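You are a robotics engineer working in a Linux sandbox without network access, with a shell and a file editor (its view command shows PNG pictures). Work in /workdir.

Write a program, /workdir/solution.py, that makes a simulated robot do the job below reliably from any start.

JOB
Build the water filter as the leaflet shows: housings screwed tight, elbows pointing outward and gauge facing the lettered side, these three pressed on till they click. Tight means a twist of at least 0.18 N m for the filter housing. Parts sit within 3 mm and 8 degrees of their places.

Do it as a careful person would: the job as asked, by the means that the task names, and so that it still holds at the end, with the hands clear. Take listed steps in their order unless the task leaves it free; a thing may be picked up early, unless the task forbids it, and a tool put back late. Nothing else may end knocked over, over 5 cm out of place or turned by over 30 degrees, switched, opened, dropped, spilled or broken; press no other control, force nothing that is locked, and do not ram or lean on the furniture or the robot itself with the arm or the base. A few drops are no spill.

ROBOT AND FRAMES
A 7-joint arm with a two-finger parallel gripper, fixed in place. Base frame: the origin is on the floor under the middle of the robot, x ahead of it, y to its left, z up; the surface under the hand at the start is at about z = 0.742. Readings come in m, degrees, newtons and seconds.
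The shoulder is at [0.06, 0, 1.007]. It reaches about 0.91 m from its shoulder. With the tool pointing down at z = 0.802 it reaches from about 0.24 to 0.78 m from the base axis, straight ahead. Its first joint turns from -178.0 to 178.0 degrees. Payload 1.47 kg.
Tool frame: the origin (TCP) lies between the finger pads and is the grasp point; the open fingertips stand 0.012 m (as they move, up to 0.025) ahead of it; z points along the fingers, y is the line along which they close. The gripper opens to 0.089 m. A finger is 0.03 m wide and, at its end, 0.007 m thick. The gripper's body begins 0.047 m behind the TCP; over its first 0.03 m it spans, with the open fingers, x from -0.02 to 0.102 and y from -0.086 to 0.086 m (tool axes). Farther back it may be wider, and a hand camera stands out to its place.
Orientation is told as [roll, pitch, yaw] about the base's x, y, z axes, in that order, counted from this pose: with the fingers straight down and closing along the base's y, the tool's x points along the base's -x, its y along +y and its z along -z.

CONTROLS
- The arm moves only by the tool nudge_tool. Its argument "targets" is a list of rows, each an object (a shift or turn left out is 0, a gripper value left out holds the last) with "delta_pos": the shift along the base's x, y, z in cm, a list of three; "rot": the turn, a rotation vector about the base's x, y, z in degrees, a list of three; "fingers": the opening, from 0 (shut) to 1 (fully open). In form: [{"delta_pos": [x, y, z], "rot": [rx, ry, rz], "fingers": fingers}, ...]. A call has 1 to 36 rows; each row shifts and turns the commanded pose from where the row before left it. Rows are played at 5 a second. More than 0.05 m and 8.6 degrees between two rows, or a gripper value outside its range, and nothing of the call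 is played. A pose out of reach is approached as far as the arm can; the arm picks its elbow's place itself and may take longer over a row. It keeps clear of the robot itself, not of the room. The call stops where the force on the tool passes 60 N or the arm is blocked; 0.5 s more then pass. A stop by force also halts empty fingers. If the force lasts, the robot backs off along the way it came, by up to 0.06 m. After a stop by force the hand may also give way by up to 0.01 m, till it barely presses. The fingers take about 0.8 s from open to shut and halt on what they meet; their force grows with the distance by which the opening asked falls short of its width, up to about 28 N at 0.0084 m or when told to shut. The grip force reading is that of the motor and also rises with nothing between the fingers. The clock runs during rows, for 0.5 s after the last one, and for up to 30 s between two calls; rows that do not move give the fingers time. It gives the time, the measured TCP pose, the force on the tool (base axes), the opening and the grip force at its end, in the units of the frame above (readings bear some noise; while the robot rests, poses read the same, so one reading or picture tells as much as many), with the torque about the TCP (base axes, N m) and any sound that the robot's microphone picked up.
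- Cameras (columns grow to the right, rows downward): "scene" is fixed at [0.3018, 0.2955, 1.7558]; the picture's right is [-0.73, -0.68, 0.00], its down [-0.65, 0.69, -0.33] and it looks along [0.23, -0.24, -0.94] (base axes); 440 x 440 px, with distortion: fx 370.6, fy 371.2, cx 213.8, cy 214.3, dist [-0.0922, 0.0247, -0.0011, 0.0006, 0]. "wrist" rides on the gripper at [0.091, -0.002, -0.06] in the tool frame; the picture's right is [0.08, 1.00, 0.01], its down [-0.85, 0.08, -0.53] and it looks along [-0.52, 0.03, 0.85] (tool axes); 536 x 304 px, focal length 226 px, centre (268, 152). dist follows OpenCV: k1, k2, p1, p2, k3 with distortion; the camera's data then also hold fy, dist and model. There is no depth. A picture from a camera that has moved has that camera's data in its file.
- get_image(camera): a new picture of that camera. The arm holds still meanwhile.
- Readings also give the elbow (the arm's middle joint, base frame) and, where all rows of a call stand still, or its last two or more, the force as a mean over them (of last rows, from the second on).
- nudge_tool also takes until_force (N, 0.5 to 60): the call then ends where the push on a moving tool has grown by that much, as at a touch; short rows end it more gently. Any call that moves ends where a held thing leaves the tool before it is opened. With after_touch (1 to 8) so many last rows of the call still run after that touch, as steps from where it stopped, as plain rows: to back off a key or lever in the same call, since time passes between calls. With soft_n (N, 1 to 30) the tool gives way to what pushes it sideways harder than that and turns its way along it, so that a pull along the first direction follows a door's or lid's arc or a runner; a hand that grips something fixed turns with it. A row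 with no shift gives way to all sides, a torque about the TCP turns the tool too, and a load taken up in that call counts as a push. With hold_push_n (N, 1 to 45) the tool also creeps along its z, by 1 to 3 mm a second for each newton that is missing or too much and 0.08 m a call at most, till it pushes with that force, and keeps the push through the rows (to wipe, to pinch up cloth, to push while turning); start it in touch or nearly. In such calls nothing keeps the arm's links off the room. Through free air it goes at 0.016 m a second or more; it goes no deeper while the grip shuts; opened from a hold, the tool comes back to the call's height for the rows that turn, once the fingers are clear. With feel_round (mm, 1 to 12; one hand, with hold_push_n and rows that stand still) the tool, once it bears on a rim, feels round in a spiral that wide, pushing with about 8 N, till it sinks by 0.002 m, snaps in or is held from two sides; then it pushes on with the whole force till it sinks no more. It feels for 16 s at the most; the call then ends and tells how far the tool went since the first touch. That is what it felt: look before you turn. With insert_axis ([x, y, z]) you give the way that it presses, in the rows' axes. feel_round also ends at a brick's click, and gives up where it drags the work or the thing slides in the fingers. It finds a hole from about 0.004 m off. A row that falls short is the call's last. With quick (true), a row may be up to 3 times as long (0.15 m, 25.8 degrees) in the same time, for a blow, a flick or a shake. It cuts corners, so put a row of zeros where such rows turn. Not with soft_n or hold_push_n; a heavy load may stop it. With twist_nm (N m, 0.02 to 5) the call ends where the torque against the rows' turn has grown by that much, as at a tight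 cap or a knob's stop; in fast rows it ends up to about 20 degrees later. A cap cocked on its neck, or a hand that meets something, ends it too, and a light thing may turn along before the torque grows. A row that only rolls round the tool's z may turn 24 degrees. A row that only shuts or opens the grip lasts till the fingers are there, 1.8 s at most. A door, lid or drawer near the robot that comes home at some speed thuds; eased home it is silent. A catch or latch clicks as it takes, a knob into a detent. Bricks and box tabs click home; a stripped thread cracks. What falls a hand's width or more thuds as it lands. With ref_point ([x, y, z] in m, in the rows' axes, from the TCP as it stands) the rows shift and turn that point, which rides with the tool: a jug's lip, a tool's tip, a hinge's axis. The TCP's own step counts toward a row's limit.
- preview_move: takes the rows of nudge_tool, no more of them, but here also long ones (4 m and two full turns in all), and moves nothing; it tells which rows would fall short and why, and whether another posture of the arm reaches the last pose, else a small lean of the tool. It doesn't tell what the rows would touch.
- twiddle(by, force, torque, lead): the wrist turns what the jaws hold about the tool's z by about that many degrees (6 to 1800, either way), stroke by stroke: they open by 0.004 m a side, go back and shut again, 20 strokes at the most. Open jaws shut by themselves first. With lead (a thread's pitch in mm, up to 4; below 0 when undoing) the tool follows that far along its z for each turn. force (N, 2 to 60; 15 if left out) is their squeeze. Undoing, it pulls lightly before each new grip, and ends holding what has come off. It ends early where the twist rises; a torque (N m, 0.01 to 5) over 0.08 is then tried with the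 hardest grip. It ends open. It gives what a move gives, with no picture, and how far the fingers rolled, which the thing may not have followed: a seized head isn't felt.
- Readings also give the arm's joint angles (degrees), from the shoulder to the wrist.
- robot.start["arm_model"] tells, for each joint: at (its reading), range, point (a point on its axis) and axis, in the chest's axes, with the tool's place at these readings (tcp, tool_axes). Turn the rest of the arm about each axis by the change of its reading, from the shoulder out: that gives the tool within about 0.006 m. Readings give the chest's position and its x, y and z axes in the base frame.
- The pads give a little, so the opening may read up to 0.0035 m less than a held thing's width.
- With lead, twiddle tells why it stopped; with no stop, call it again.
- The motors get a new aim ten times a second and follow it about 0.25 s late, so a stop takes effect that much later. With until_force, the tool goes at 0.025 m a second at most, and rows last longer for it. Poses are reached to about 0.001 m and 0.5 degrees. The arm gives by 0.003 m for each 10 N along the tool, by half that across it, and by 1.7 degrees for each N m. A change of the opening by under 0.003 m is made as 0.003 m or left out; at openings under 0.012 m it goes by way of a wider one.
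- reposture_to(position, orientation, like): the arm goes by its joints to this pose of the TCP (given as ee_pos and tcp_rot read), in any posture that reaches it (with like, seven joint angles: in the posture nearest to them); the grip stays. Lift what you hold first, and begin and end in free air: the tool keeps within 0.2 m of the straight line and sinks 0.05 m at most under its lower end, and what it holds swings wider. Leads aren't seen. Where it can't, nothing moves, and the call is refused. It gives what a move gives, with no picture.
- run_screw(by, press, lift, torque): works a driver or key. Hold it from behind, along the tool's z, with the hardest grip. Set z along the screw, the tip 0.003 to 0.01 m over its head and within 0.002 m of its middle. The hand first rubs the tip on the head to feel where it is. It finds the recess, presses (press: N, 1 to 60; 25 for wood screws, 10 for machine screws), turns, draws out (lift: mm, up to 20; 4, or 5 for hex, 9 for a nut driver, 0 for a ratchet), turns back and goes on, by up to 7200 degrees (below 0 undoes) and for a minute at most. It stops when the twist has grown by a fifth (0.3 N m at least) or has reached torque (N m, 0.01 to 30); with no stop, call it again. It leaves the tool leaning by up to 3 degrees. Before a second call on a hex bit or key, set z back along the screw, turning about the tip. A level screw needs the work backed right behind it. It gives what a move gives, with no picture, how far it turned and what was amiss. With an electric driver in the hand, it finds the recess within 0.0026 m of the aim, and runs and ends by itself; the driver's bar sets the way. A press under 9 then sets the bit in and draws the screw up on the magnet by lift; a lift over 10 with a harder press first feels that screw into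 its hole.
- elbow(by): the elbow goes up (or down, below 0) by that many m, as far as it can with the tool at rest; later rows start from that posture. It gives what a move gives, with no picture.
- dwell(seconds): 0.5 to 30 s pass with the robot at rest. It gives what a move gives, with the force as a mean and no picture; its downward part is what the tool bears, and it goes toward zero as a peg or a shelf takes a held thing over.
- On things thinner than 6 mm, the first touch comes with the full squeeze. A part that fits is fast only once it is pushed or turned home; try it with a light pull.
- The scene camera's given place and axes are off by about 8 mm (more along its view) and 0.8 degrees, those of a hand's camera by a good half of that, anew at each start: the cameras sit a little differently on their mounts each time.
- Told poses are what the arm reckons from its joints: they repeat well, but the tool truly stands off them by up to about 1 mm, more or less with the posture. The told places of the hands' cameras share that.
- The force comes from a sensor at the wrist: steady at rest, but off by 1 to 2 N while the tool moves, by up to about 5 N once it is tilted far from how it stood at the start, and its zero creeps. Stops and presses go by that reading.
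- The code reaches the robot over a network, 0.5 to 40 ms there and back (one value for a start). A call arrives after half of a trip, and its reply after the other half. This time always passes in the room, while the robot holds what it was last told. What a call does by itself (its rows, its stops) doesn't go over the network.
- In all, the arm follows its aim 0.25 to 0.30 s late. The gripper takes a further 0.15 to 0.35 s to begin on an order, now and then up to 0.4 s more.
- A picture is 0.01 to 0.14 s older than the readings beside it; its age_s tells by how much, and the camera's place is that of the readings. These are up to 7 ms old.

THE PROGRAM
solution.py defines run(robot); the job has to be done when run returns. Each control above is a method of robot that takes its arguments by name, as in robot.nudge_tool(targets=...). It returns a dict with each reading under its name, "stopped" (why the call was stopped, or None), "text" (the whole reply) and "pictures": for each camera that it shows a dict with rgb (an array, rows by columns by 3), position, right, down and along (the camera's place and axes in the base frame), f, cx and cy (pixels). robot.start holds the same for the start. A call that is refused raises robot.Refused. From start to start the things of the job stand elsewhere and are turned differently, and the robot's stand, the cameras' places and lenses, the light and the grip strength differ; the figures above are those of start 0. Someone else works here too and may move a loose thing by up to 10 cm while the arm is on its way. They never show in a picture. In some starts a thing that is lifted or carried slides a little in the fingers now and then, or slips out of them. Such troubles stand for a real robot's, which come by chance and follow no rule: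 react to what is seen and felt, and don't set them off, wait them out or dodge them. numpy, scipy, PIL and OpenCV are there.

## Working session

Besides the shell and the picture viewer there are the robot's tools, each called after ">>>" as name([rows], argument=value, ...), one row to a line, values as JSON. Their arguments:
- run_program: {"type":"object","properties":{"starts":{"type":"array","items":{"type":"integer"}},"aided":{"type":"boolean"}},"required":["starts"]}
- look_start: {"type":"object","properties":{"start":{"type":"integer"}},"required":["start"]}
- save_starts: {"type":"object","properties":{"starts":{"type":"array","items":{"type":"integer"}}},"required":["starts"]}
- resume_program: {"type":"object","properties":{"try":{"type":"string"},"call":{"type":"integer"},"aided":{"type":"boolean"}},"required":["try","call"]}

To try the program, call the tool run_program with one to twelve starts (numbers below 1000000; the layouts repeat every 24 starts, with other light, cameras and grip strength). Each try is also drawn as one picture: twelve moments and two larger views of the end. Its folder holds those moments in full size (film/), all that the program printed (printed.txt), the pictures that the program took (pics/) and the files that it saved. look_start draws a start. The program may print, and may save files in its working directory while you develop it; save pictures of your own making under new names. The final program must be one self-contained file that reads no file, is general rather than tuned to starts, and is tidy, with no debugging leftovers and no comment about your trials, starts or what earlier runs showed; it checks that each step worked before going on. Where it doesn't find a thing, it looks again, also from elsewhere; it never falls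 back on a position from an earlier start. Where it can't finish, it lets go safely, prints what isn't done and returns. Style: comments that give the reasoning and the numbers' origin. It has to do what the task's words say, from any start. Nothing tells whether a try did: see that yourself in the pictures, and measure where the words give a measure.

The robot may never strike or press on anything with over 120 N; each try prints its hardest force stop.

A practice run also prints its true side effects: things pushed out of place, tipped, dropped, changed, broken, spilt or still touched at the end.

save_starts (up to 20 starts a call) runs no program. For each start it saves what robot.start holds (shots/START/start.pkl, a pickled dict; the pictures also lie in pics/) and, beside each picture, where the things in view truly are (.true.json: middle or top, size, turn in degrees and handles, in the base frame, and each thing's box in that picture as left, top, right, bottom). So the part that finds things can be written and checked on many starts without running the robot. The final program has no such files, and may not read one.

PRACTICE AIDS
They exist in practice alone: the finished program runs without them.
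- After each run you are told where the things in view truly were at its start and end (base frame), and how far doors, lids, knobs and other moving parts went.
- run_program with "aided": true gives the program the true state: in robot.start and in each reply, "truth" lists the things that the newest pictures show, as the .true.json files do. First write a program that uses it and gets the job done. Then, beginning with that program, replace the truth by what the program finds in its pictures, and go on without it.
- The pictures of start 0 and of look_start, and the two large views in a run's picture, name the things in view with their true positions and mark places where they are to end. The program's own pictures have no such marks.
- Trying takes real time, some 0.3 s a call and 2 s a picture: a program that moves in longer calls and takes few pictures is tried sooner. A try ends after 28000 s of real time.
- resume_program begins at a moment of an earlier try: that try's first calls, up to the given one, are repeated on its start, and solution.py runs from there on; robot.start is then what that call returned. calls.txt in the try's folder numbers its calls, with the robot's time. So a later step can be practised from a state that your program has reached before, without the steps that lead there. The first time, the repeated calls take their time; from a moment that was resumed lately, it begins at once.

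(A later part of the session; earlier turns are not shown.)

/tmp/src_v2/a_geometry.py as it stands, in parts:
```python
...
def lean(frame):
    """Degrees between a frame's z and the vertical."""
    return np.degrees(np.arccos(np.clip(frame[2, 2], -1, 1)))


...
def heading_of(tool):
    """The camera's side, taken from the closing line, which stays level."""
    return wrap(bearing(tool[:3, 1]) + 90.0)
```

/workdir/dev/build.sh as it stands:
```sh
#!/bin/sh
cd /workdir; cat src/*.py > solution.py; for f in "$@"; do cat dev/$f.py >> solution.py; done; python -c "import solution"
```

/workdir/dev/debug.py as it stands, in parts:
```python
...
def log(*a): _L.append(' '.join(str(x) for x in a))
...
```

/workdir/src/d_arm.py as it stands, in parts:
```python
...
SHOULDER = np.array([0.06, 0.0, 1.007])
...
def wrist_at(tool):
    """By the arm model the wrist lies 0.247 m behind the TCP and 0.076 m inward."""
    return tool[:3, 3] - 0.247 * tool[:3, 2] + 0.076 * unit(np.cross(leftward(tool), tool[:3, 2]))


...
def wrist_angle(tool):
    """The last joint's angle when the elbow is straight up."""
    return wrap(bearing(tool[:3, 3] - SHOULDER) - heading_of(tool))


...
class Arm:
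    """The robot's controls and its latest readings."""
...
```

>>> run_program(starts=[12,13,14,15,16,17,18,19,20,21,22,23])

```text
start 12: the program ran to its end; ended at 1418 s after 738 calls; force stops 0; side effects: none; picture: runs/029_start12/film.png
truly, at the start (base frame, m): filter head middle [0.531, -0.042, 0.774], turned -86.0 degrees; seat washer middle [0.409, 0.357, 0.752], turned 51.0 degrees; end cap middle [0.462, 0.357, 0.755], turned -39.0 degrees; sediment cartridge middle [0.535, 0.269, 0.796], turned -19.0 degrees; seat washer middle [0.393, 0.284, 0.752], turned -25.0 degrees; end cap middle [0.474, 0.252, 0.755], turned 45.0 degrees; carbon cartridge middle [0.572, 0.335, 0.796], turned 108.0 degrees; seat washer middle [0.381, 0.218, 0.752], turned 152.0 degrees; end cap middle [0.482, 0.176, 0.755], turned -127.0 degrees; softener cartridge middle [0.532, 0.185, 0.796], turned 41.0 degrees; inlet elbow middle [0.46, -0.456, 0.765], turned -63.0 degrees; outlet elbow middle [0.444, -0.292, 0.765], turned -160.0 degrees; filter housing middle [0.608, -0.301, 0.818], turned 110.0 degrees; pressure gauge middle [0.485, -0.385, 0.778], turned 19.0 degrees; filter housing middle [0.59, -0.389, 0.818], turned 27.0 degrees; filter housing middle [0.626, -0.454, 0.818], turned -141.0 degrees
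truly, at the end (base frame, m): filter head middle [0.53, -0.042, 0.774], turned -86.0 degrees; sediment cartridge middle [0.544, 0.049, 0.835], turned -74.0 degrees; carbon cartridge middle [0.549, -0.041, 0.835], turned 51.0 degrees; softener cartridge middle [0.555, -0.13, 0.835], turned -23.0 degrees; inlet elbow middle [0.48, 0.091, 0.795], turned -85.0 degrees; outlet elbow middle [0.497, -0.179, 0.795], turned -88.0 degrees; filter housing middle [0.543, 0.049, 0.847], turned -157.0 degrees; pressure gauge middle [0.489, -0.089, 0.808], turned -85.0 degrees; filter housing middle [0.549, -0.041, 0.847], turned 102.0 degrees; filter housing middle [0.555, -0.13, 0.847], turned -37.0 degrees; parts tray middle [0.502, 0.267, 0.75], turned -92.0 degrees
Trying again: a part slipped out of the fingers.
Trying again: the filter housing has slid in the fingers.
Trying again: the inlet elbow has slid in the fingers.
The filter is built.

start 13: the program ran to its end; ended at 1338 s after 704 calls; force stops 0; side effects: none; picture: runs/029_start13/film.png
truly, at the start (base frame, m): filter head middle [0.6, -0.093, 0.775], turned -90.0 degrees; seat washer middle [0.523, 0.331, 0.755], turned 9.0 degrees; end cap middle [0.625, 0.3, 0.757], turned -92.0 degrees; sediment cartridge middle [0.677, 0.146, 0.796], turned -13.0 degrees; seat washer middle [0.509, 0.235, 0.755], turned 121.0 degrees; end cap middle [0.59, 0.239, 0.757], turned 48.0 degrees; carbon cartridge middle [0.705, 0.256, 0.796], turned 127.0 degrees; seat washer middle [0.496, 0.14, 0.755], turned -137.0 degrees; end cap middle [0.6, 0.161, 0.757], turned 179.0 degrees; softener cartridge middle [0.702, 0.197, 0.796], turned -93.0 degrees; inlet elbow middle [0.421, -0.485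, 0.767], turned 108.0 degrees; outlet elbow middle [0.442, -0.326, 0.767], turned 56.0 degrees; filter housing middle [0.59, -0.311, 0.816], turned 67.0 degrees; pressure gauge middle [0.499, -0.412, 0.779], turned 118.0 degrees; filter housing middle [0.588, -0.407, 0.816], turned -164.0 degrees; filter housing middle [0.598, -0.479, 0.816], turned -10.0 degrees
truly, at the end (base frame, m): filter head middle [0.6, -0.093, 0.775], turned -90.0 degrees; end cap middle [0.618, -0.009, 0.877], turned -119.0 degrees; sediment cartridge middle [0.618, -0.009, 0.832], turned -16.0 degrees; end cap middle [0.618, -0.092, 0.877], turned -9.0 degrees; carbon cartridge middle [0.618, -0.093, 0.832], turned 110.0 degrees; end cap middle [0.618, -0.176, 0.877], turned 103.0 degrees; softener cartridge middle [0.618, -0.176, 0.832], turned -158.0 degrees; inlet elbow middle [0.561, 0.034, 0.794], turned -90.0 degrees; outlet elbow middle [0.561, -0.219, 0.794], turned -90.0 degrees; filter housing middle [0.617, -0.009, 0.843], turned 58.0 degrees; pressure gauge middle [0.559, -0.135, 0.806], turned -89.0 degrees; filter housing middle [0.617, -0.093, 0.843], turned -123.0 degrees; filter housing middle [0.617, -0.176, 0.843], turned 32.0 degrees; parts tray middle [0.645, 0.195, 0.754], turned -94.0 degrees
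Trying again: the fingers met something at the seat washer.
Trying again: a part slipped out of the fingers.
Trying again: the filter head is no longer where it was.
The filter is built.

start 14: the program ran to its end; ended at 1220 s after 649 calls; force stops 0; side effects: none; picture: runs/029_start14/film.png
truly, at the start (base frame, m): filter head middle [0.552, -0.077, 0.772], turned -74.0 degrees; seat washer middle [0.439, 0.321, 0.752], turned 142.0 degrees; end cap middle [0.503, 0.326, 0.754], turned -111.0 degrees; sediment cartridge middle [0.613, 0.219, 0.793], turned 116.0 degrees; seat washer middle [0.416, 0.233, 0.752], turned 86.0 degrees; end cap middle [0.498, 0.242, 0.754], turned -168.0 degrees; carbon cartridge middle [0.622, 0.311, 0.793], turned -28.0 degrees; seat washer middle [0.413, 0.141, 0.752], turned 140.0 degrees; end cap middle [0.494, 0.141, 0.754], turned 24.0 degrees; softener cartridge middle [0.609, 0.165, 0.793], turned 33.0 degrees; inlet elbow middle [0.443, -0.323, 0.764], turned -168.0 degrees; outlet elbow middle [0.446, -0.455, 0.764], turned -9.0 degrees; filter housing middle [0.583, -0.283, 0.813], turned -40.0 degrees; pressure gauge middle [0.526, -0.377, 0.776], turned -132.0 degrees; filter housing middle [0.621, -0.36, 0.813], turned -119.0 degrees; filter housing middle [0.656, -0.434, 0.813], turned -113.0 degrees
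truly, at the end (base frame, m): filter head middle [0.552, -0.077, 0.772], turned -74.0 degrees; sediment cartridge middle [0.545, 0.008, 0.829], turned 114.0 degrees; carbon cartridge middle [0.569, -0.072, 0.829], turned -61.0 degrees; softener cartridge middle [0.592, -0.152, 0.829], turned -28.0 degrees; inlet elbow middle [0.479, 0.033, 0.791], turned -73.0 degrees; outlet elbow middle [0.55, -0.21, 0.791], turned -77.0 degrees; filter housing middle [0.545, 0.008, 0.84], turned -19.0 degrees; pressure gauge middle [0.524, -0.129, 0.803], turned -73.0 degrees; filter housing middle [0.569, -0.072, 0.84], turned -88.0 degrees; filter housing middle [0.592, -0.153, 0.84], turned -83.0 degrees; parts tray middle [0.55, 0.232, 0.75], turned -90.0 degrees
Trying again: the filter head is no longer where it was.
The filter is built.

start 15: the program ran to its end; ended at 1161 s after 615 calls; force stops 0; side effects: none; picture: runs/029_start15/film.png
truly, at the start (base frame, m): filter head middle [0.599, 0.113, 0.78], turned -87.0 degrees; seat washer middle [0.406, 0.529, 0.758], turned 179.0 degrees; end cap middle [0.484, 0.527, 0.761], turned -3.0 degrees; sediment cartridge middle [0.582, 0.425, 0.804], turned 21.0 degrees; seat washer middle [0.395, 0.419, 0.758], turned 157.0 degrees; end cap middle [0.49, 0.419, 0.761], turned 31.0 degrees; carbon cartridge middle [0.595, 0.501, 0.804], turned 39.0 degrees; seat washer middle [0.414, 0.339, 0.758], turned -21.0 degrees; end cap middle [0.53, 0.346, 0.761], turned 51.0 degrees; softener cartridge middle [0.595, 0.375, 0.804], turned -88.0 degrees; inlet elbow middle [0.479, -0.29, 0.772], turned 135.0 degrees; outlet elbow middle [0.452, -0.121, 0.772], turned -120.0 degrees; filter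 housing middle [0.622, -0.117, 0.826], turned -178.0 degrees; pressure gauge middle [0.506, -0.215, 0.785], turned 8.0 degrees; filter housing middle [0.632, -0.213, 0.826], turned 102.0 degrees; filter housing middle [0.639, -0.31, 0.826], turned 130.0 degrees
truly, at the end (base frame, m): filter head middle [0.598, 0.112, 0.78], turned -87.0 degrees; sediment cartridge middle [0.614, 0.205, 0.843], turned -15.0 degrees; carbon cartridge middle [0.618, 0.114, 0.843], turned -8.0 degrees; softener cartridge middle [0.622, 0.022, 0.843], turned 177.0 degrees; inlet elbow middle [0.55, 0.249, 0.802], turned -87.0 degrees; outlet elbow middle [0.562, -0.028, 0.802], turned -89.0 degrees; filter housing middle [0.614, 0.205, 0.856], turned 144.0 degrees; pressure gauge middle [0.556, 0.065, 0.815], turned -88.0 degrees; filter housing middle [0.618, 0.113, 0.856], turned 56.0 degrees; filter housing middle [0.622, 0.021, 0.856], turned 0.0 degrees; parts tray middle [0.576, -0.209, 0.757], turned -90.0 degrees
Trying again: a pose is out of reach.
The filter is built.

start 16: the program ran to its end; ended at 1087 s after 577 calls; force stops 0; side effects: none; picture: runs/029_start16/film.png
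truly, at the start (base frame, m): filter head middle [0.6, 0.125, 0.765], turned -91.0 degrees; seat washer middle [0.452, 0.467, 0.746], turned -44.0 degrees; end cap middle [0.539, 0.498, 0.748], turned -166.0 degrees; sediment cartridge middle [0.643, 0.51, 0.786], turned -145.0 degrees; seat washer middle [0.472, 0.418, 0.746], turned -76.0 degrees; end cap middle [0.547, 0.423, 0.748], turned 66.0 degrees; carbon cartridge middle [0.637, 0.437, 0.786], turned 0.0 degrees; seat washer middle [0.477, 0.346, 0.746], turned -13.0 degrees; end cap middle [0.568, 0.316, 0.748], turned -16.0 degrees; softener cartridge middle [0.675, 0.34, 0.786], turned -12.0 degrees; inlet elbow middle [0.477, -0.279, 0.758], turned -87.0 degrees; outlet elbow middle [0.484, -0.135, 0.758], turned 163.0 degrees; filter housing middle [0.657, -0.127, 0.805], turned 142.0 degrees; pressure gauge middle [0.533, -0.177, 0.769], turned 73.0 degrees; filter housing middle [0.626, -0.202, 0.805], turned -165.0 degrees; filter housing middle [0.656, -0.266, 0.805], turned -113.0 degrees
truly, at the end (base frame, m): filter head middle [0.6, 0.124, 0.765], turned -90.0 degrees; sediment cartridge middle [0.618, 0.205, 0.82], turned 176.0 degrees; carbon cartridge middle [0.618, 0.124, 0.821], turned -79.0 degrees; softener cartridge middle [0.617, 0.044, 0.821], turned -41.0 degrees; inlet elbow middle [0.564, 0.247, 0.784], turned -90.0 degrees; outlet elbow middle [0.562, 0.003, 0.784], turned -91.0 degrees; filter housing middle [0.618, 0.205, 0.831], turned 164.0 degrees; pressure gauge middle [0.561, 0.084, 0.796], turned -91.0 degrees; filter housing middle [0.617, 0.124, 0.831], turned -26.0 degrees; filter housing middle [0.617, 0.044, 0.831], turned -82.0 degrees; parts tray middle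 [0.583, -0.201, 0.744], turned -92.0 degrees
The filter is built.

start 17: the program ran to its end; ended at 1189 s after 630 calls; force stops 0; side effects: none; picture: runs/029_start17/film.png
truly, at the start (base frame, m): filter head middle [0.518, 0.013, 0.767], turned -90.0 degrees; seat washer middle [0.305, 0.368, 0.745], turned -166.0 degrees; end cap middle [0.413, 0.382, 0.747], turned 66.0 degrees; sediment cartridge middle [0.536, 0.278, 0.79], turned 80.0 degrees; seat washer middle [0.338, 0.284, 0.745], turned 58.0 degrees; end cap middle [0.447, 0.32, 0.747], turned -22.0 degrees; carbon cartridge middle [0.502, 0.439, 0.79], turned -58.0 degrees; seat washer middle [0.36, 0.231, 0.745], turned 143.0 degrees; end cap middle [0.441, 0.265, 0.747], turned -42.0 degrees; softener cartridge middle [0.499, 0.35, 0.79], turned 80.0 degrees; inlet elbow middle [0.374, -0.261, 0.758], turned -170.0 degrees; outlet elbow middle [0.412, -0.37, 0.758], turned 67.0 degrees; filter housing middle [0.575, -0.206, 0.812], turned -30.0 degrees; pressure gauge middle [0.456, -0.305, 0.771], turned 45.0 degrees; filter housing middle [0.553, -0.308, 0.812], turned 91.0 degrees; filter housing middle [0.571, -0.383, 0.812], turned -80.0 degrees
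truly, at the end (base frame, m): filter head middle [0.518, 0.013, 0.767], turned -90.0 degrees; sediment cartridge middle [0.538, 0.105, 0.829], turned 52.0 degrees; carbon cartridge middle [0.538, 0.013, 0.829], turned -100.0 degrees; softener cartridge middle [0.537, -0.078, 0.829], turned -18.0 degrees; inlet elbow middle [0.477, 0.151, 0.788], turned -90.0 degrees; outlet elbow middle [0.475, -0.124, 0.788], turned -91.0 degrees; filter housing middle [0.538, 0.104, 0.842], turned 15.0 degrees; pressure gauge middle [0.473, -0.032, 0.801], turned -92.0 degrees; filter housing middle [0.537, 0.013, 0.842], turned -158.0 degrees; filter housing middle [0.536, -0.078, 0.842], turned -92.0 degrees; parts tray middle [0.51, -0.305, 0.743], turned -84.0 degrees; water filter leaflet middle [0.801, -0.158, 0.869], turned -81.0 degrees
Trying again: a part slipped out of the fingers.
The filter is built.

start 18: the program ran to its end; ended at 1303 s after 698 calls; force stops 0; side effects: none; picture: runs/029_start18/film.png
truly, at the start (base frame, m): filter head middle [0.527, -0.03, 0.778], turned -93.0 degrees; seat washer middle [0.447, 0.366, 0.758], turned -41.0 degrees; end cap middle [0.545, 0.367, 0.76], turned -46.0 degrees; sediment cartridge middle [0.58, 0.282, 0.8], turned -160.0 degrees; seat washer middle [0.438, 0.294, 0.758], turned 0.0 degrees; end cap middle [0.514, 0.304, 0.76], turned -177.0 degrees; carbon cartridge middle [0.626, 0.353, 0.8], turned 20.0 degrees; seat washer middle [0.433, 0.216, 0.758], turned 98.0 degrees; end cap middle [0.516, 0.204, 0.76], turned 135.0 degrees; softener cartridge middle [0.571, 0.19, 0.8], turned 48.0 degrees; inlet elbow middle [0.385, -0.264, 0.77], turned -127.0 degrees; outlet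 elbow middle [0.346, -0.382, 0.77], turned -70.0 degrees; filter housing middle [0.526, -0.285, 0.821], turned 170.0 degrees; pressure gauge middle [0.435, -0.345, 0.783], turned -101.0 degrees; filter housing middle [0.489, -0.353, 0.821], turned -31.0 degrees; filter housing middle [0.513, -0.446, 0.821], turned -34.0 degrees
truly, at the end (base frame, m): filter head middle [0.528, -0.03, 0.778], turned -92.0 degrees; sediment cartridge middle [0.55, 0.055, 0.837], turned 169.0 degrees; carbon cartridge middle [0.546, -0.031, 0.837], turned -33.0 degrees; softener cartridge middle [0.543, -0.117, 0.837], turned -2.0 degrees; inlet elbow middle [0.493, 0.101, 0.798], turned -92.0 degrees; outlet elbow middle [0.482, -0.158, 0.798], turned -94.0 degrees; filter housing middle [0.549, 0.055, 0.849], turned 86.0 degrees; pressure gauge middle [0.484, -0.072, 0.811], turned -92.0 degrees; filter housing middle [0.546, -0.031, 0.849], turned -104.0 degrees; filter housing middle [0.542, -0.117, 0.849], turned 162.0 degrees; parts tray middle [0.541, 0.286, 0.756], turned -100.0 degrees
Looking again: the pictures of the filter head do not agree.
Trying again: the fingers missed the end cap.
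The filter is built.

start 19: the program ran to its end; ended at 1091 s after 587 calls; force stops 0; side effects: none; picture: runs/029_start19/film.png
truly, at the start (base frame, m): filter head middle [0.554, -0.043, 0.776], turned -91.0 degrees; seat washer middle [0.448, 0.35, 0.754], turned 25.0 degrees; end cap middle [0.511, 0.328, 0.756], turned 118.0 degrees; sediment cartridge middle [0.622, 0.239, 0.799], turned 85.0 degrees; seat washer middle [0.444, 0.242, 0.754], turned -104.0 degrees; end cap middle [0.53, 0.241, 0.756], turned -154.0 degrees; carbon cartridge middle [0.621, 0.178, 0.799], turned 7.0 degrees; seat washer middle [0.444, 0.184, 0.754], turned 12.0 degrees; end cap middle [0.501, 0.202, 0.756], turned 40.0 degrees; softener cartridge middle [0.599, 0.311, 0.799], turned -67.0 degrees; inlet elbow middle [0.397, -0.408, 0.767], turned 150.0 degrees; outlet elbow middle [0.37, -0.309, 0.767], turned 99.0 degrees; filter housing middle [0.555, -0.279, 0.821], turned 91.0 degrees; pressure gauge middle [0.473, -0.354, 0.78], turned -19.0 degrees; filter housing middle [0.549, -0.367, 0.821], turned -88.0 degrees; filter housing middle [0.528, -0.44, 0.821], turned 162.0 degrees
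truly, at the end (base frame, m): filter head middle [0.554, -0.043, 0.776], turned -90.0 degrees; end cap middle [0.574, 0.049, 0.888], turned 38.0 degrees; sediment cartridge middle [0.574, 0.049, 0.839], turned 75.0 degrees; end cap middle [0.574, -0.043, 0.888], turned -174.0 degrees; carbon cartridge middle [0.574, -0.043, 0.839], turned -62.0 degrees; end cap middle [0.573, -0.135, 0.888], turned -11.0 degrees; softener cartridge middle [0.573, -0.135, 0.839], turned -177.0 degrees; inlet elbow middle [0.512, 0.096, 0.797], turned -92.0 degrees; outlet elbow middle [0.51, -0.181, 0.797], turned -91.0 degrees; filter housing middle [0.574, 0.049, 0.851], turned -141.0 degrees; pressure gauge middle [0.509, -0.088, 0.811], turned -91.0 degrees; filter housing middle [0.573, -0.043, 0.851], turned 80.0 degrees; filter housing middle [0.572, -0.135, 0.851], turned 161.0 degrees; parts tray middle [0.551, 0.258, 0.752], turned -90.0 degrees
The filter is built.

start 20: the program ran to its end; ended at 1215 s after 640 calls; force stops 0; side effects: none; picture: runs/029_start20/film.png
truly, at the start (base frame, m): filter head middle [0.567, -0.085, 0.773], turned -105.0 degrees; seat washer middle [0.499, 0.317, 0.753], turned 51.0 degrees; end cap middle [0.571, 0.327, 0.755], turned 123.0 degrees; sediment cartridge middle [0.647, 0.146, 0.796], turned -14.0 degrees; seat washer middle [0.497, 0.232, 0.753], turned -20.0 degrees; end cap middle [0.562, 0.253, 0.755], turned 177.0 degrees; carbon cartridge middle [0.656, 0.314, 0.796], turned -49.0 degrees; seat washer middle [0.491, 0.174, 0.753], turned 59.0 degrees; end cap middle [0.566, 0.168, 0.755], turned 0.0 degrees; softener cartridge middle [0.646, 0.248, 0.796], turned -96.0 degrees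; inlet elbow middle [0.396, -0.345, 0.765], turned -113.0 degrees; outlet elbow middle [0.395, -0.439, 0.765], turned -110.0 degrees; filter housing middle [0.569, -0.334, 0.817], turned 20.0 degrees; pressure gauge middle [0.444, -0.391, 0.778], turned -88.0 degrees; filter housing middle [0.554, -0.412, 0.817], turned 105.0 degrees; filter housing middle [0.577, -0.49, 0.817], turned -67.0 degrees
truly, at the end (base frame, m): filter head middle [0.567, -0.085, 0.773], turned -105.0 degrees; sediment cartridge middle [0.608, -0.005, 0.833], turned -39.0 degrees; carbon cartridge middle [0.585, -0.09, 0.833], turned -94.0 degrees; softener cartridge middle [0.563, -0.174, 0.833], turned -160.0 degrees; inlet elbow middle [0.562, 0.053, 0.794], turned -104.0 degrees; outlet elbow middle [0.494, -0.201, 0.794], turned -107.0 degrees; filter housing middle [0.607, -0.005, 0.845], turned -57.0 degrees; pressure gauge middle [0.515, -0.116, 0.806], turned -105.0 degrees; filter housing middle [0.585, -0.09, 0.845], turned -1.0 degrees; filter housing middle [0.562, -0.174, 0.845], turned -142.0 degrees; parts tray middle [0.607, 0.253, 0.751], turned -94.0 degrees
Trying again: the end cap is no longer where it was.
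The filter is built.

start 21: the program ran to its end; ended at 1387 s after 738 calls; force stops 0; side effects: none; picture: runs/029_start21/film.png
truly, at the start (base frame, m): filter head middle [0.459, 0.021, 0.768], turned -88.0 degrees; seat washer middle [0.435, 0.404, 0.749], turned -65.0 degrees; end cap middle [0.51, 0.393, 0.751], turned 135.0 degrees; sediment cartridge middle [0.602, 0.379, 0.789], turned -106.0 degrees; seat washer middle [0.393, 0.327, 0.749], turned 23.0 degrees; end cap middle [0.475, 0.326, 0.751], turned -150.0 degrees; carbon cartridge middle [0.579, 0.217, 0.789], turned 103.0 degrees; seat washer middle [0.424, 0.253, 0.749], turned -89.0 degrees; end cap middle [0.487, 0.273, 0.751], turned 160.0 degrees; softener cartridge middle [0.557, 0.31, 0.789], turned 72.0 degrees; inlet elbow middle [0.398, -0.212, 0.76], turned -175.0 degrees; outlet elbow middle [0.378, -0.313, 0.76], turned -120.0 degrees; filter housing middle [0.529, -0.18, 0.808], turned -100.0 degrees; pressure gauge middle [0.463, -0.256, 0.772], turned 12.0 degrees; filter housing middle [0.532, -0.254, 0.808], turned 176.0 degrees; filter housing middle [0.525, -0.327, 0.808], turned 92.0 degrees
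truly, at the end (base frame, m): filter head middle [0.459, 0.021, 0.768], turned -88.0 degrees; sediment cartridge middle [0.474, 0.103, 0.823], turned -114.0 degrees; carbon cartridge middle [0.476, 0.022, 0.823], turned 85.0 degrees; softener cartridge middle [0.479, -0.059, 0.823], turned 16.0 degrees; inlet elbow middle [0.417, 0.143, 0.787], turned -88.0 degrees; outlet elbow middle [0.576, -0.305, 0.76], turned -92.0 degrees; filter housing middle [0.473, 0.103, 0.834], turned -173.0 degrees; pressure gauge middle [0.524, -0.2, 0.772], turned 60.0 degrees; filter housing middle [0.476, 0.022, 0.834], turned 113.0 degrees; filter housing middle [0.478, -0.059, 0.834], turned -111.0 degrees; parts tray middle [0.488, -0.264, 0.747], turned -89.0 degrees; water filter leaflet middle [0.825, -0.203, 0.873], turned -96.0 degrees
Trying again: the inlet elbow is no longer where it was.
Trying again: a pose is out of reach.
Trying again: a pose is out of reach.
Trying again: a pose is out of reach.
Trying again: a pose is out of reach.
Trying again: a pose is out of reach.
Trying again: a pose is out of reach.
Trying again: a pose is out of reach.
Trying again: a pose is out of reach.
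Not done: a pose is out of reach. Still to mount: outlet elbow, pressure gauge.
Not done: the hand could not be taken clear.

start 22: the program ran to its end; ended at 1462 s after 745 calls; force stops 0; side effects: none; picture: runs/029_start22/film.png
truly, at the start (base frame, m): filter head middle [0.625, 0.039, 0.776], turned -83.0 degrees; seat washer middle [0.403, 0.429, 0.754], turned -133.0 degrees; end cap middle [0.478, 0.443, 0.756], turned -63.0 degrees; sediment cartridge middle [0.582, 0.474, 0.799], turned 158.0 degrees; seat washer middle [0.441, 0.334, 0.754], turned 69.0 degrees; end cap middle [0.495, 0.351, 0.756], turned 22.0 degrees; carbon cartridge middle [0.591, 0.375, 0.799], turned -14.0 degrees; seat washer middle [0.423, 0.237, 0.754], turned 166.0 degrees; end cap middle [0.535, 0.266, 0.756], turned 153.0 degrees; softener cartridge middle [0.602, 0.29, 0.799], turned -170.0 degrees; inlet elbow middle [0.517, -0.218, 0.767], turned 26.0 degrees; outlet elbow middle [0.524, -0.363, 0.767], turned 49.0 degrees; filter housing middle [0.687, -0.162, 0.82], turned 121.0 degrees; pressure gauge middle [0.57, -0.289, 0.78], turned -98.0 degrees; filter housing middle [0.676, -0.279, 0.82], turned -70.0 degrees; filter housing middle [0.683, -0.377, 0.82], turned -129.0 degrees
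truly, at the end (base frame, m): filter head middle [0.625, 0.039, 0.776], turned -83.0 degrees; end cap middle [0.634, 0.132, 0.886], turned -147.0 degrees; sediment cartridge middle [0.634, 0.131, 0.838], turned 126.0 degrees; end cap middle [0.644, 0.041, 0.886], turned -11.0 degrees; carbon cartridge middle [0.644, 0.041, 0.838], turned -57.0 degrees; end cap middle [0.654, -0.049, 0.886], turned 139.0 degrees; softener cartridge middle [0.655, -0.049, 0.838], turned 119.0 degrees; inlet elbow middle [0.567, 0.17, 0.797], turned -83.0 degrees; outlet elbow middle [0.599, -0.102, 0.797], turned -84.0 degrees; filter housing middle [0.633, 0.131, 0.85], turned 4.0 degrees; pressure gauge middle [0.586, -0.012, 0.81], turned -84.0 degrees; filter housing middle [0.644, 0.041, 0.85], turned -175.0 degrees; filter housing middle [0.654, -0.049, 0.85], turned -157.0 degrees
Trying again: a pose is out of reach.
Trying again: a part slipped out of the fingers.
The filter is built.

start 23: the program ran to its end; ended at 906 s after 476 calls; force stops 0; side effects: filter housing is still touched; picture: runs/029_start23/film.png
truly, at the start (base frame, m): filter head middle [0.636, -0.003, 0.758], turned -97.0 degrees; seat washer middle [0.461, 0.371, 0.739], turned 132.0 degrees; end cap middle [0.544, 0.399, 0.741], turned -149.0 degrees; sediment cartridge middle [0.645, 0.385, 0.779], turned 111.0 degrees; seat washer middle [0.483, 0.319, 0.739], turned 178.0 degrees; end cap middle [0.565, 0.297, 0.741], turned -43.0 degrees; carbon cartridge middle [0.631, 0.334, 0.779], turned 98.0 degrees; seat washer middle [0.471, 0.219, 0.739], turned -7.0 degrees; end cap middle [0.565, 0.251, 0.741], turned -62.0 degrees; softener cartridge middle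 [0.643, 0.216, 0.779], turned -30.0 degrees; inlet elbow middle [0.539, -0.453, 0.751], turned 124.0 degrees; outlet elbow middle [0.518, -0.28, 0.751], turned -144.0 degrees; filter housing middle [0.682, -0.263, 0.799], turned 130.0 degrees; pressure gauge middle [0.576, -0.364, 0.763], turned -108.0 degrees; filter housing middle [0.704, -0.344, 0.799], turned -133.0 degrees; filter housing middle [0.707, -0.434, 0.799], turned -58.0 degrees
truly, at the end (base frame, m): filter head middle [0.636, -0.003, 0.758], turned -97.0 degrees; sediment cartridge middle [0.665, 0.077, 0.815], turned 73.0 degrees; carbon cartridge middle [0.654, -0.005, 0.815], turned 24.0 degrees; end cap middle [0.643, -0.087, 0.859], turned -92.0 degrees; softener cartridge middle [0.643, -0.088, 0.815], turned -56.0 degrees; inlet elbow middle [0.539, -0.453, 0.751], turned 124.0 degrees; outlet elbow middle [0.518, -0.28, 0.751], turned -144.0 degrees; filter housing middle [0.664, 0.077, 0.826], turned 43.0 degrees; pressure gauge middle [0.576, -0.364, 0.763], turned -108.0 degrees; filter housing middle [0.654, -0.005, 0.826], turned 121.0 degrees; filter housing middle [0.663, -0.391, 0.853], turned -122.0 degrees; parts tray middle [0.638, -0.345, 0.737], turned -84.0 degrees; water filter leaflet middle [0.933, -0.214, 0.863], turned -90.0 degrees
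Trying again: the end cap is no longer where it was.
Trying again: a pose is out of reach.
Trying again: a pose is out of reach.
Trying again: a pose is out of reach.
Trying again: a pose is out of reach.
Trying again: a pose is out of reach.
Trying again: a pose is out of reach.
Trying again: a pose is out of reach.
Trying again: a pose is out of reach.
Not done: a pose is out of reach. Still to mount: filter housing, inlet elbow, outlet elbow, pressure gauge.
Not done: the hand could not be taken clear.
```

```bash
cd /workdir; cp -r src keep/src_029; ls runs/029_start23 runs/029_start23/pics | head -20; tail -32 runs/029_start23/calls.txt | cut -c1-330
```

```text
runs/029_start23:
calls.txt
film
film.png
pics
printed.txt
solution.py

runs/029_start23/pics:
000_scene.json
000_scene.png
000_wrist.json
000_wrist.png
009_wrist.json
009_wrist.png
011_wrist.json
011_wrist.png
014_wrist.json
014_wrist.png
018_wrist.json
445 840.7 s get_image
446 842.9 s nudge_tool
447 848.5 s nudge_tool
448 849.6 s nudge_tool
449 849.6 s get_image
450 850.9 s nudge_tool
451 853.2 s nudge_tool
452 855.0 s nudge_tool
453 855.0 s get_image
454 859.5 s nudge_tool
455 860.9 s nudge_tool
456 863.8 s nudge_tool
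457 865.2 s nudge_tool
458 868.2 s nudge_tool
459 869.6 s nudge_tool
460 872.7 s nudge_tool
461 874.1 s nudge_tool
462 877.1 s nudge_tool
463 878.5 s nudge_tool
464 881.5 s nudge_tool
465 882.8 s nudge_tool
466 885.8 s nudge_tool
467 887.2 s nudge_tool
468 890.2 s nudge_tool
469 891.5 s nudge_tool
470 894.5 s nudge_tool
471 895.9 s nudge_tool
472 898.4 s nudge_tool
473 899.8 s nudge_tool
474 902.4 s nudge_tool
475 903.7 s nudge_tool
476 906.3 s nudge_tool
```

View /workdir/runs/029_start23/film.png

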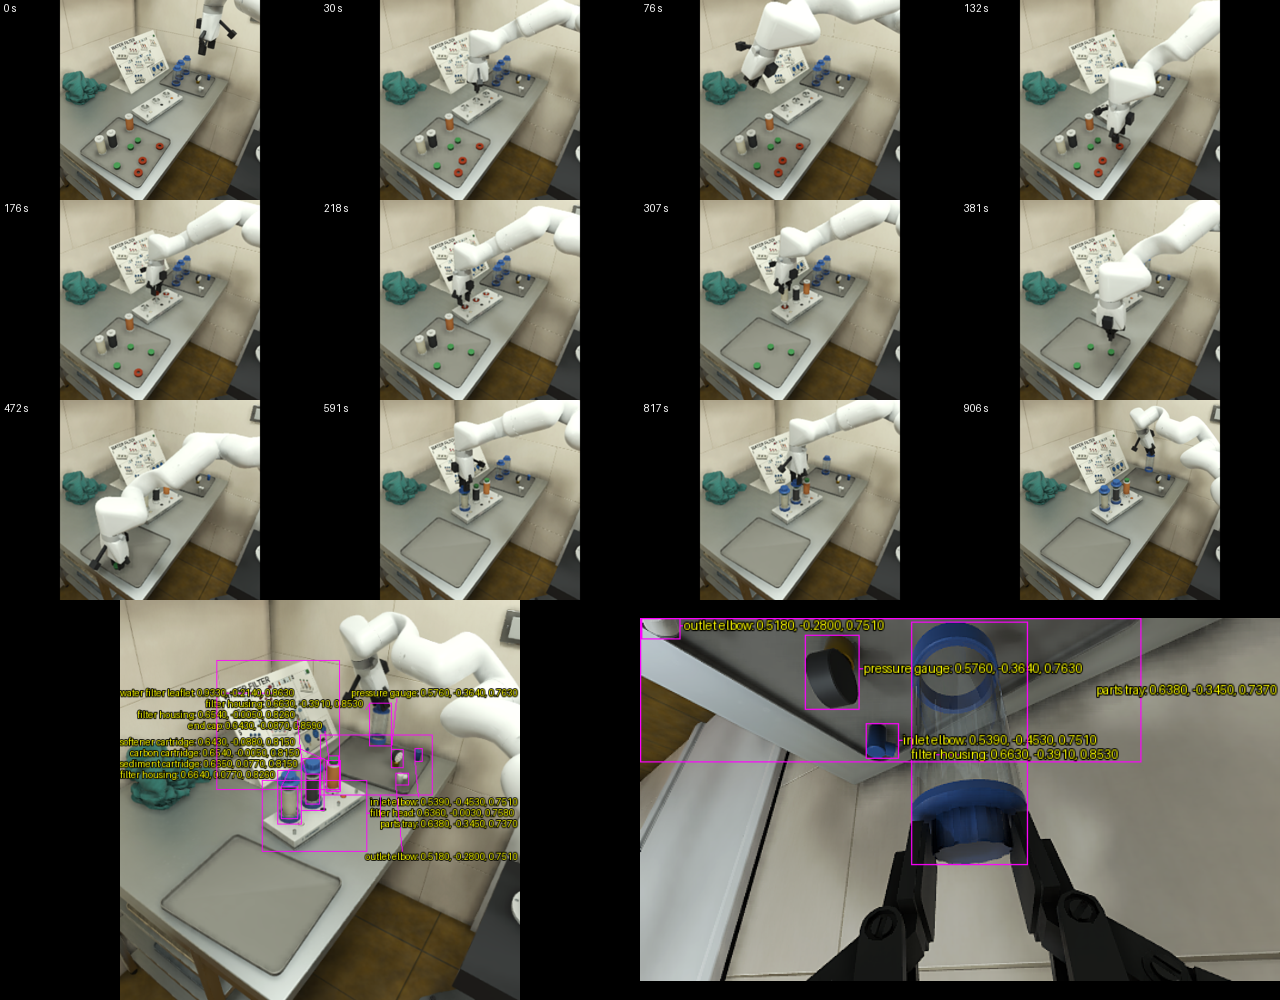

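View /workdir/runs/029_start21/film.png

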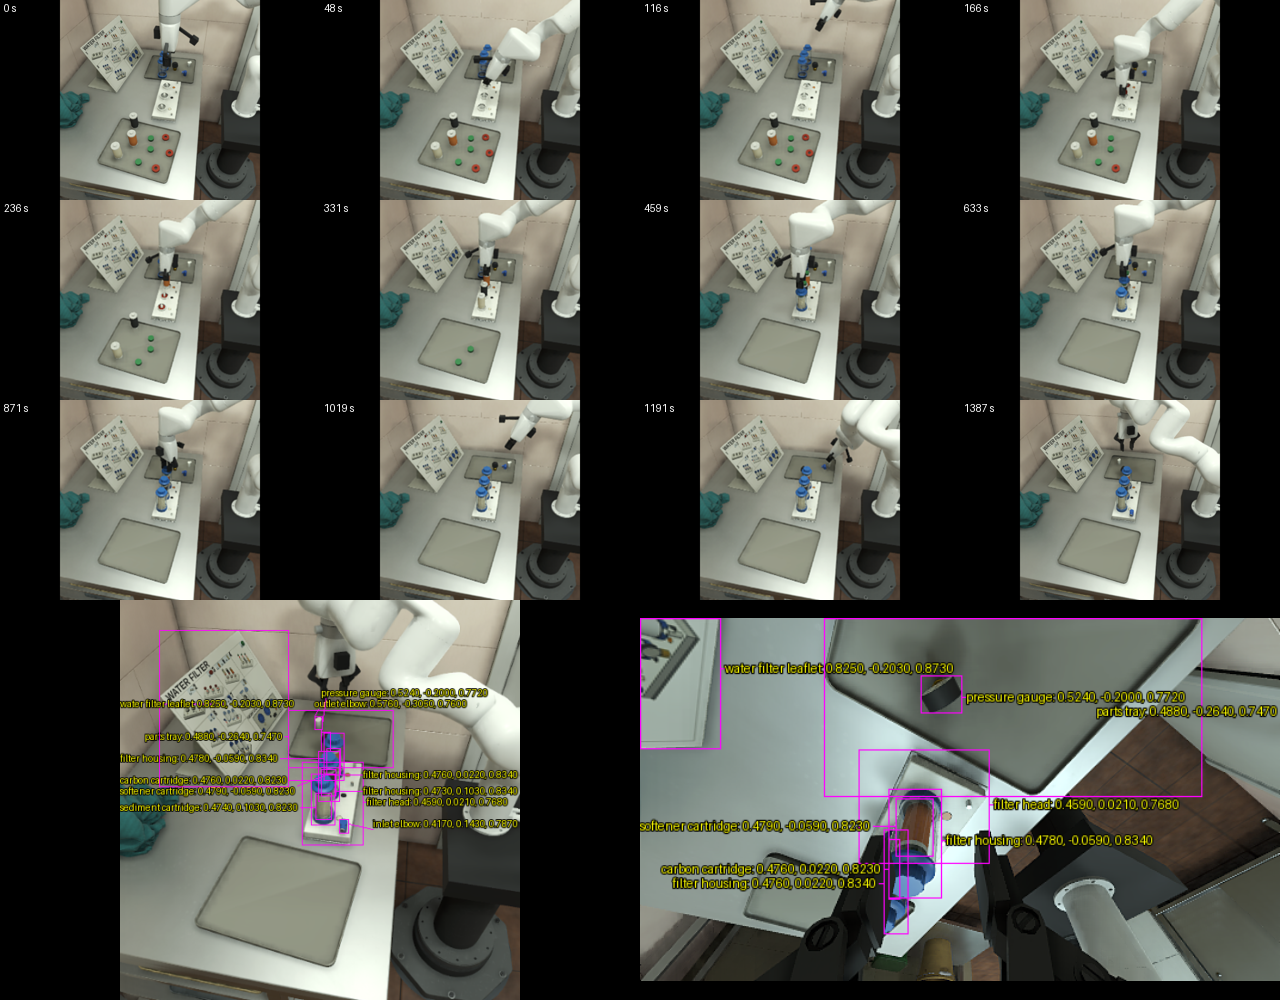

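```bash
cd /workdir && cat dev/debug.py && cat dev/calls && ls dev
```

```text
# ======================= development recorder (not part of the final file)
import pickle, time, traceback
np.set_printoptions(precision=1, suppress=True, linewidth=200)
_L = []; _V = []; _S = {}
def log(*a): _L.append(' '.join(str(x) for x in a))
def _true(t, size):
    yaw = t['yaw'] + (180 if 'inlet' in t['name'] else -90 if 'gauge' in t['name'] else 0)
    P = pose([*t['centre'][:2], t['foot_top_z'][0]], turn('z', yaw))
    if 'elbow' in t['name']: P = P @ pose([-4.8 * size, 0, 0])
    if 'head' in t['name']: P = P @ pose([0, -23.2 * size, HEAD_HEIGHT * size])
    return P
def _err(name, P, size):
    T = [t for t in _S.get('truth') or [] if t['name'] == name]
    if not T: return ''
    t = min(T, key=lambda t: np.linalg.norm((_true(t, size) - P)[:3, 3])); Q = _true(t, size)
    yaw = wrap(bearing(P[:3, 0]) - bearing(Q[:3, 0])) if any(w in name for w in ('head', 'elbow', 'gauge')) else 0
    return f" ERR {np.r_[(P - Q)[:3, 3] * 1e3, yaw]} tilt {t['tilt']}/{lean(P):.1f}"
class _Rec:
    def __init__(s, r): s.r = r; s.start = r.start; s.Refused = r.Refused; s.n = 0
    def __getattr__(s, name):
        def f(**k):
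            s.n += 1
            try: r = getattr(s.r, name)(**k)
            except s.Refused as e: log('    #', s.n, name, 'REFUSED', e); raise
            if name == 'get_image': _S['truth'] = r.get('truth'); _S['pic'] = list(r['pictures'].values())[0]; _S['n'] = s.n
            elif 'ee_pos' in r:
                o = {a: b for a, b in k.items() if a not in ('targets', 'position', 'orientation', 'like')}
                ex = [l[:150] for l in r['text'].split('\n') if not l.startswith(('t:', 'ee_pos', 'tcp_rot', 'contact_force:', 'ft_torque:', 'gripper_w', 'grip_force', 'joint', 'elbow', 'chest', 'mean', 'truth'))]
                log('    #', s.n, f"t{r['t']}", name[:3], len(k.get('targets', [])), o or '', r['ee_pos'], r['tcp_rot'], 'F', r.get('mean force', r['contact_force']), 'T', r['ft_torque'], 'w', r['gripper_width'], r['grip_force'], 'q3,7', r['joint angles'][2], r['joint angles'][6], ex or '')
            if 'elbow' in r: _S['low'] = min(_S.get('low', (9, 0)), (r['elbow'][2], s.n)); _S['q3'] = max(_S.get('q3', 0), abs(r['joint angles'][2])); _S['twist'] = max(_S.get('twist', 0) * (r['gripper_width'] < 0.043), r['ft_torque'][2])
            B = _S.get('builder')
            if B and B.held and r.get('truth'):
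                tool = pose(r['ee_pos'], turn('xyz', r['tcp_rot']) @ hand_axes(180)) if 'ee_pos' in r else B.arm.tool
                T = [t for t in r['truth'] if t['name'] == B.held.kind.name]
                if T:
                    t = min(T, key=lambda t: np.linalg.norm(tool[:3, 3] - t['centre'])); c = apply(np.linalg.inv(tool), t['centre']) * 1e3
                    if _S.get('inhand') is not None and np.linalg.norm(c - _S['inhand']) > 2.2: log('   TRUE SLIDE call', s.n, name, c - _S['inhand'], 'tilt', t['tilt'], 'yaw', t['yaw'])
                    _S['inhand'] = c
            else: _S['inhand'] = None
            return r
        return f
def _hook(cls, name):
    f = getattr(cls, name)
    def g(self, *a, **k):
        _S['builder'] = self; b = self.bench; part = next((x for x in a if isinstance(x, Part)), self.held); grip = self.grip
        before = part.pose.copy() if part else None; head = b.head.copy() if b else None
        if not name.startswith(('track', 'look', 'check', 'height')): log('>' if name == 'mount_part' and not a[0].setbacks else ' ', name, part.kind.name if part else a[0].name if a and isinstance(a[0], Kind) else a[0].kind.name if a and isinstance(a[0], Step) else '', f'(call {self.arm.robot.n})')
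        if name == 'take': T = part.pose @ a[1].tool; log('   grip', 'heading %.0f tilt %.0f w %.1f' % (heading_of(T), np.degrees(np.arcsin(T[2, 0])), a[1].width * 1e3), 'tips', apply(a[1].tool, tip_reach(a[1].width) * UP) * 1e3)
        if name == 'mount_part': _S.setdefault('states', {})[self.arm.robot.n] = (self.mount, b.head, b.size, b.trays, [(p.kind.name, p.pose.copy(), p.seat) for p in b.parts])
        t0 = time.process_time()
        try: r = f(self, *a, **k)
        except Trouble as e:
            if not hasattr(e, 'seen'): e.seen = 1; log('  !!', name, f'v{len(_V) - 1}', 'call', self.arm.robot.n, 'score %.2f' % _S.get('score', 0), e)
            raise
        b = self.bench; v = f'v{len(_V) - 1}'; sc = '%.2f' % _S.get('score', 0)
        if name == 'look':
            _V.append(dict(pic=_S['pic'], truth=_S['truth'], n=_S['n'], tool=r.tool, w=r.opening, mount=self.mount, head=head, size=b and b.size, trays=b and b.trays,
                           parts=b and [(p.kind.name, p.pose.copy(), p.seat) for p in b.parts], lost=b and [p.lost for p in b.parts], held=self.held and b.parts.index(self.held), grip=self.held and tuple(self.grip)))
        elif name == 'track_head': log('   head', v, sc, 'moved', np.r_[(b.head - head)[:2, 3] * 1e3, turn_between(head, b.head)[2]], _err('filter head', b.head, b.size))
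        elif name == 'track_load': log('   load', v, part.kind.name, sc, 'slid', (r[0] - part.pose)[:3, 3] * 1e3, _err(part.kind.name, part.pose, b.size))
        elif name == 'track_loose': log('   loose', v, part.kind.name, sc, 'moved', (part.pose - before)[:3, 3] * 1e3, _err(part.kind.name, part.pose, b.size))
        elif name == 'height_over_seat': log('   seat', v, part.kind.name, sc, 'height', r if r is None else round(r, 1), _err(part.kind.name, part.pose, b.size))
        elif name == 'measure_head': log('   mount', self.mount[:3, 3] * 1e3, turn_between(np.eye(4), self.mount), 'size %.4f' % (b.size * 1e3), _err('filter head', b.head, b.size))
        elif name == 'find': log('   found', a[0].name, _S.pop('scores'), 'cpu %.0f' % (time.process_time() - t0), [(f[:3, 3] * 1e3).round().tolist() + [round(lean(f))] for f in r])
        elif name == 'look_closer': log('   found', part.kind.name, _S.pop('scores'), 'cpu 0', [(part.pose[:3, 3] * 1e3).round().tolist() + [round(lean(part.pose))]]); log('   loose', v, part.kind.name, '%.2f' % r, _err(part.kind.name, part.pose, b.size))
        elif name == 'find_parts':
            _S['truth'] = self.arm.robot.start.get('truth')
            for p in b.parts: log('   found', p.kind.name, p.pose[:3, 3] * 1e3, _err(p.kind.name, p.pose, b.size))
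            log('   trays', [np.linalg.norm(t[1:3] - t[:2], axis=1) * 1e3 for t in b.trays])
        elif name == 'tighten': log('   tight', r, 'twist %.2f' % _S.get('twist', 0))
        return r
    setattr(cls, name, g)
for _c in (Scout, Handler, Builder):
    for _n in [n for n in vars(_c) if not n.startswith('_') and callable(getattr(_c, n)) and n not in ('travel', 'hover', 'listening')]: _hook(_c, _n)
_search = search
def search(*a, **k):
    r = _search(*a, **k); _S.setdefault('scores', []).append([round(float(s), 2) for s, _ in r[:5]]); return r
_refit = refit
def refit(*a, **k):
    r = _refit(*a, **k); _S['score'] = r[1]; return r
_run = run
def run(robot):
    t0 = time.process_time(); rec = _Rec(robot)
    try: _run(rec)
    except Exception: print(traceback.format_exc()[-700:]); log(traceback.format_exc())
    log('END calls', rec.n, 'pictures', len(_V), 'cpu', round(time.process_time() - t0), 'lowest elbow', _S.get('low'), 'q3', _S.get('q3'))
    open('log.txt', 'w').write('\n'.join(_L) + '\n')
    for v in _V: v['pic'] = {k: x for k, x in v['pic'].items() if k != 'rgb'}
    pickle.dump(dict(views=_V, states=_S.get('states')), open('views.pkl', 'wb'))
#!/usr/bin/env python
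import sys,glob,re
for l in open(glob.glob(f'/workdir/runs/{sys.argv[1]}/log.txt')[-1]):
    m=re.match(r'    # (\d+) ',l)
    if m and int(sys.argv[2])<=int(m[1])<=int(sys.argv[3]):
        l=re.sub(r" t[\d.]+ nud| q3,7 \S+|[,'{}]",'',l[6:]).replace('0.','.'); print(l.strip()[:int(sys.argv[4]) if len(sys.argv)>4 else 135])
build.sh
cal0.npy
cal0.py
calls
collect.py
cr
debug.py
ed.py
fk.py
hist
inject.py
lg
lib0.py
lint.py
meas.py
mkresume.py
mont.py
ortho.py
phys.py
rec
shape.py
sm
t0.py
t1.py
t10.py
t11.py
t12.py
t13.py
t14.py
t15.py
t16.py
t17.py
t18.py
t19.py
t2.py
t3.py
t4.py
t5.py
t6.py
t7.py
t8.py
t9.py
tw
util.py
washers.py
```

```bash
cd /workdir && python - <<'E'
p='dev/debug.py'; s=open(p).read()
old="r['joint angles'][6], ex or '')"
new="r['joint angles'][6], ex or '', 'Q', [round(q) for q in r['joint angles']], 'E', [round(e, 2) for e in r['elbow']])"
assert s.count(old)==1
s=s.replace(old,new)
s=s.replace("_search = search\n","""_follow = Arm.follow
def _f(self, poses, step=0.035):
    a = self.aim
    try: return _follow(self, poses, step)
    except Trouble as e:
        log('   WAY', e, [(p[:3, 3] * 1e3).round().tolist() + [round(heading_of(p)), round(lean(p)), round(wrist_angle(p)), round(1e3 * np.linalg.norm(wrist_at(p) - SHOULDER))] for p in [a, *poses]]); raise
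Arm.follow = _f
_search = search
""",1)
open(p,'w').write(s)
E
dev/build.sh debug
```

```text
(no output)
```

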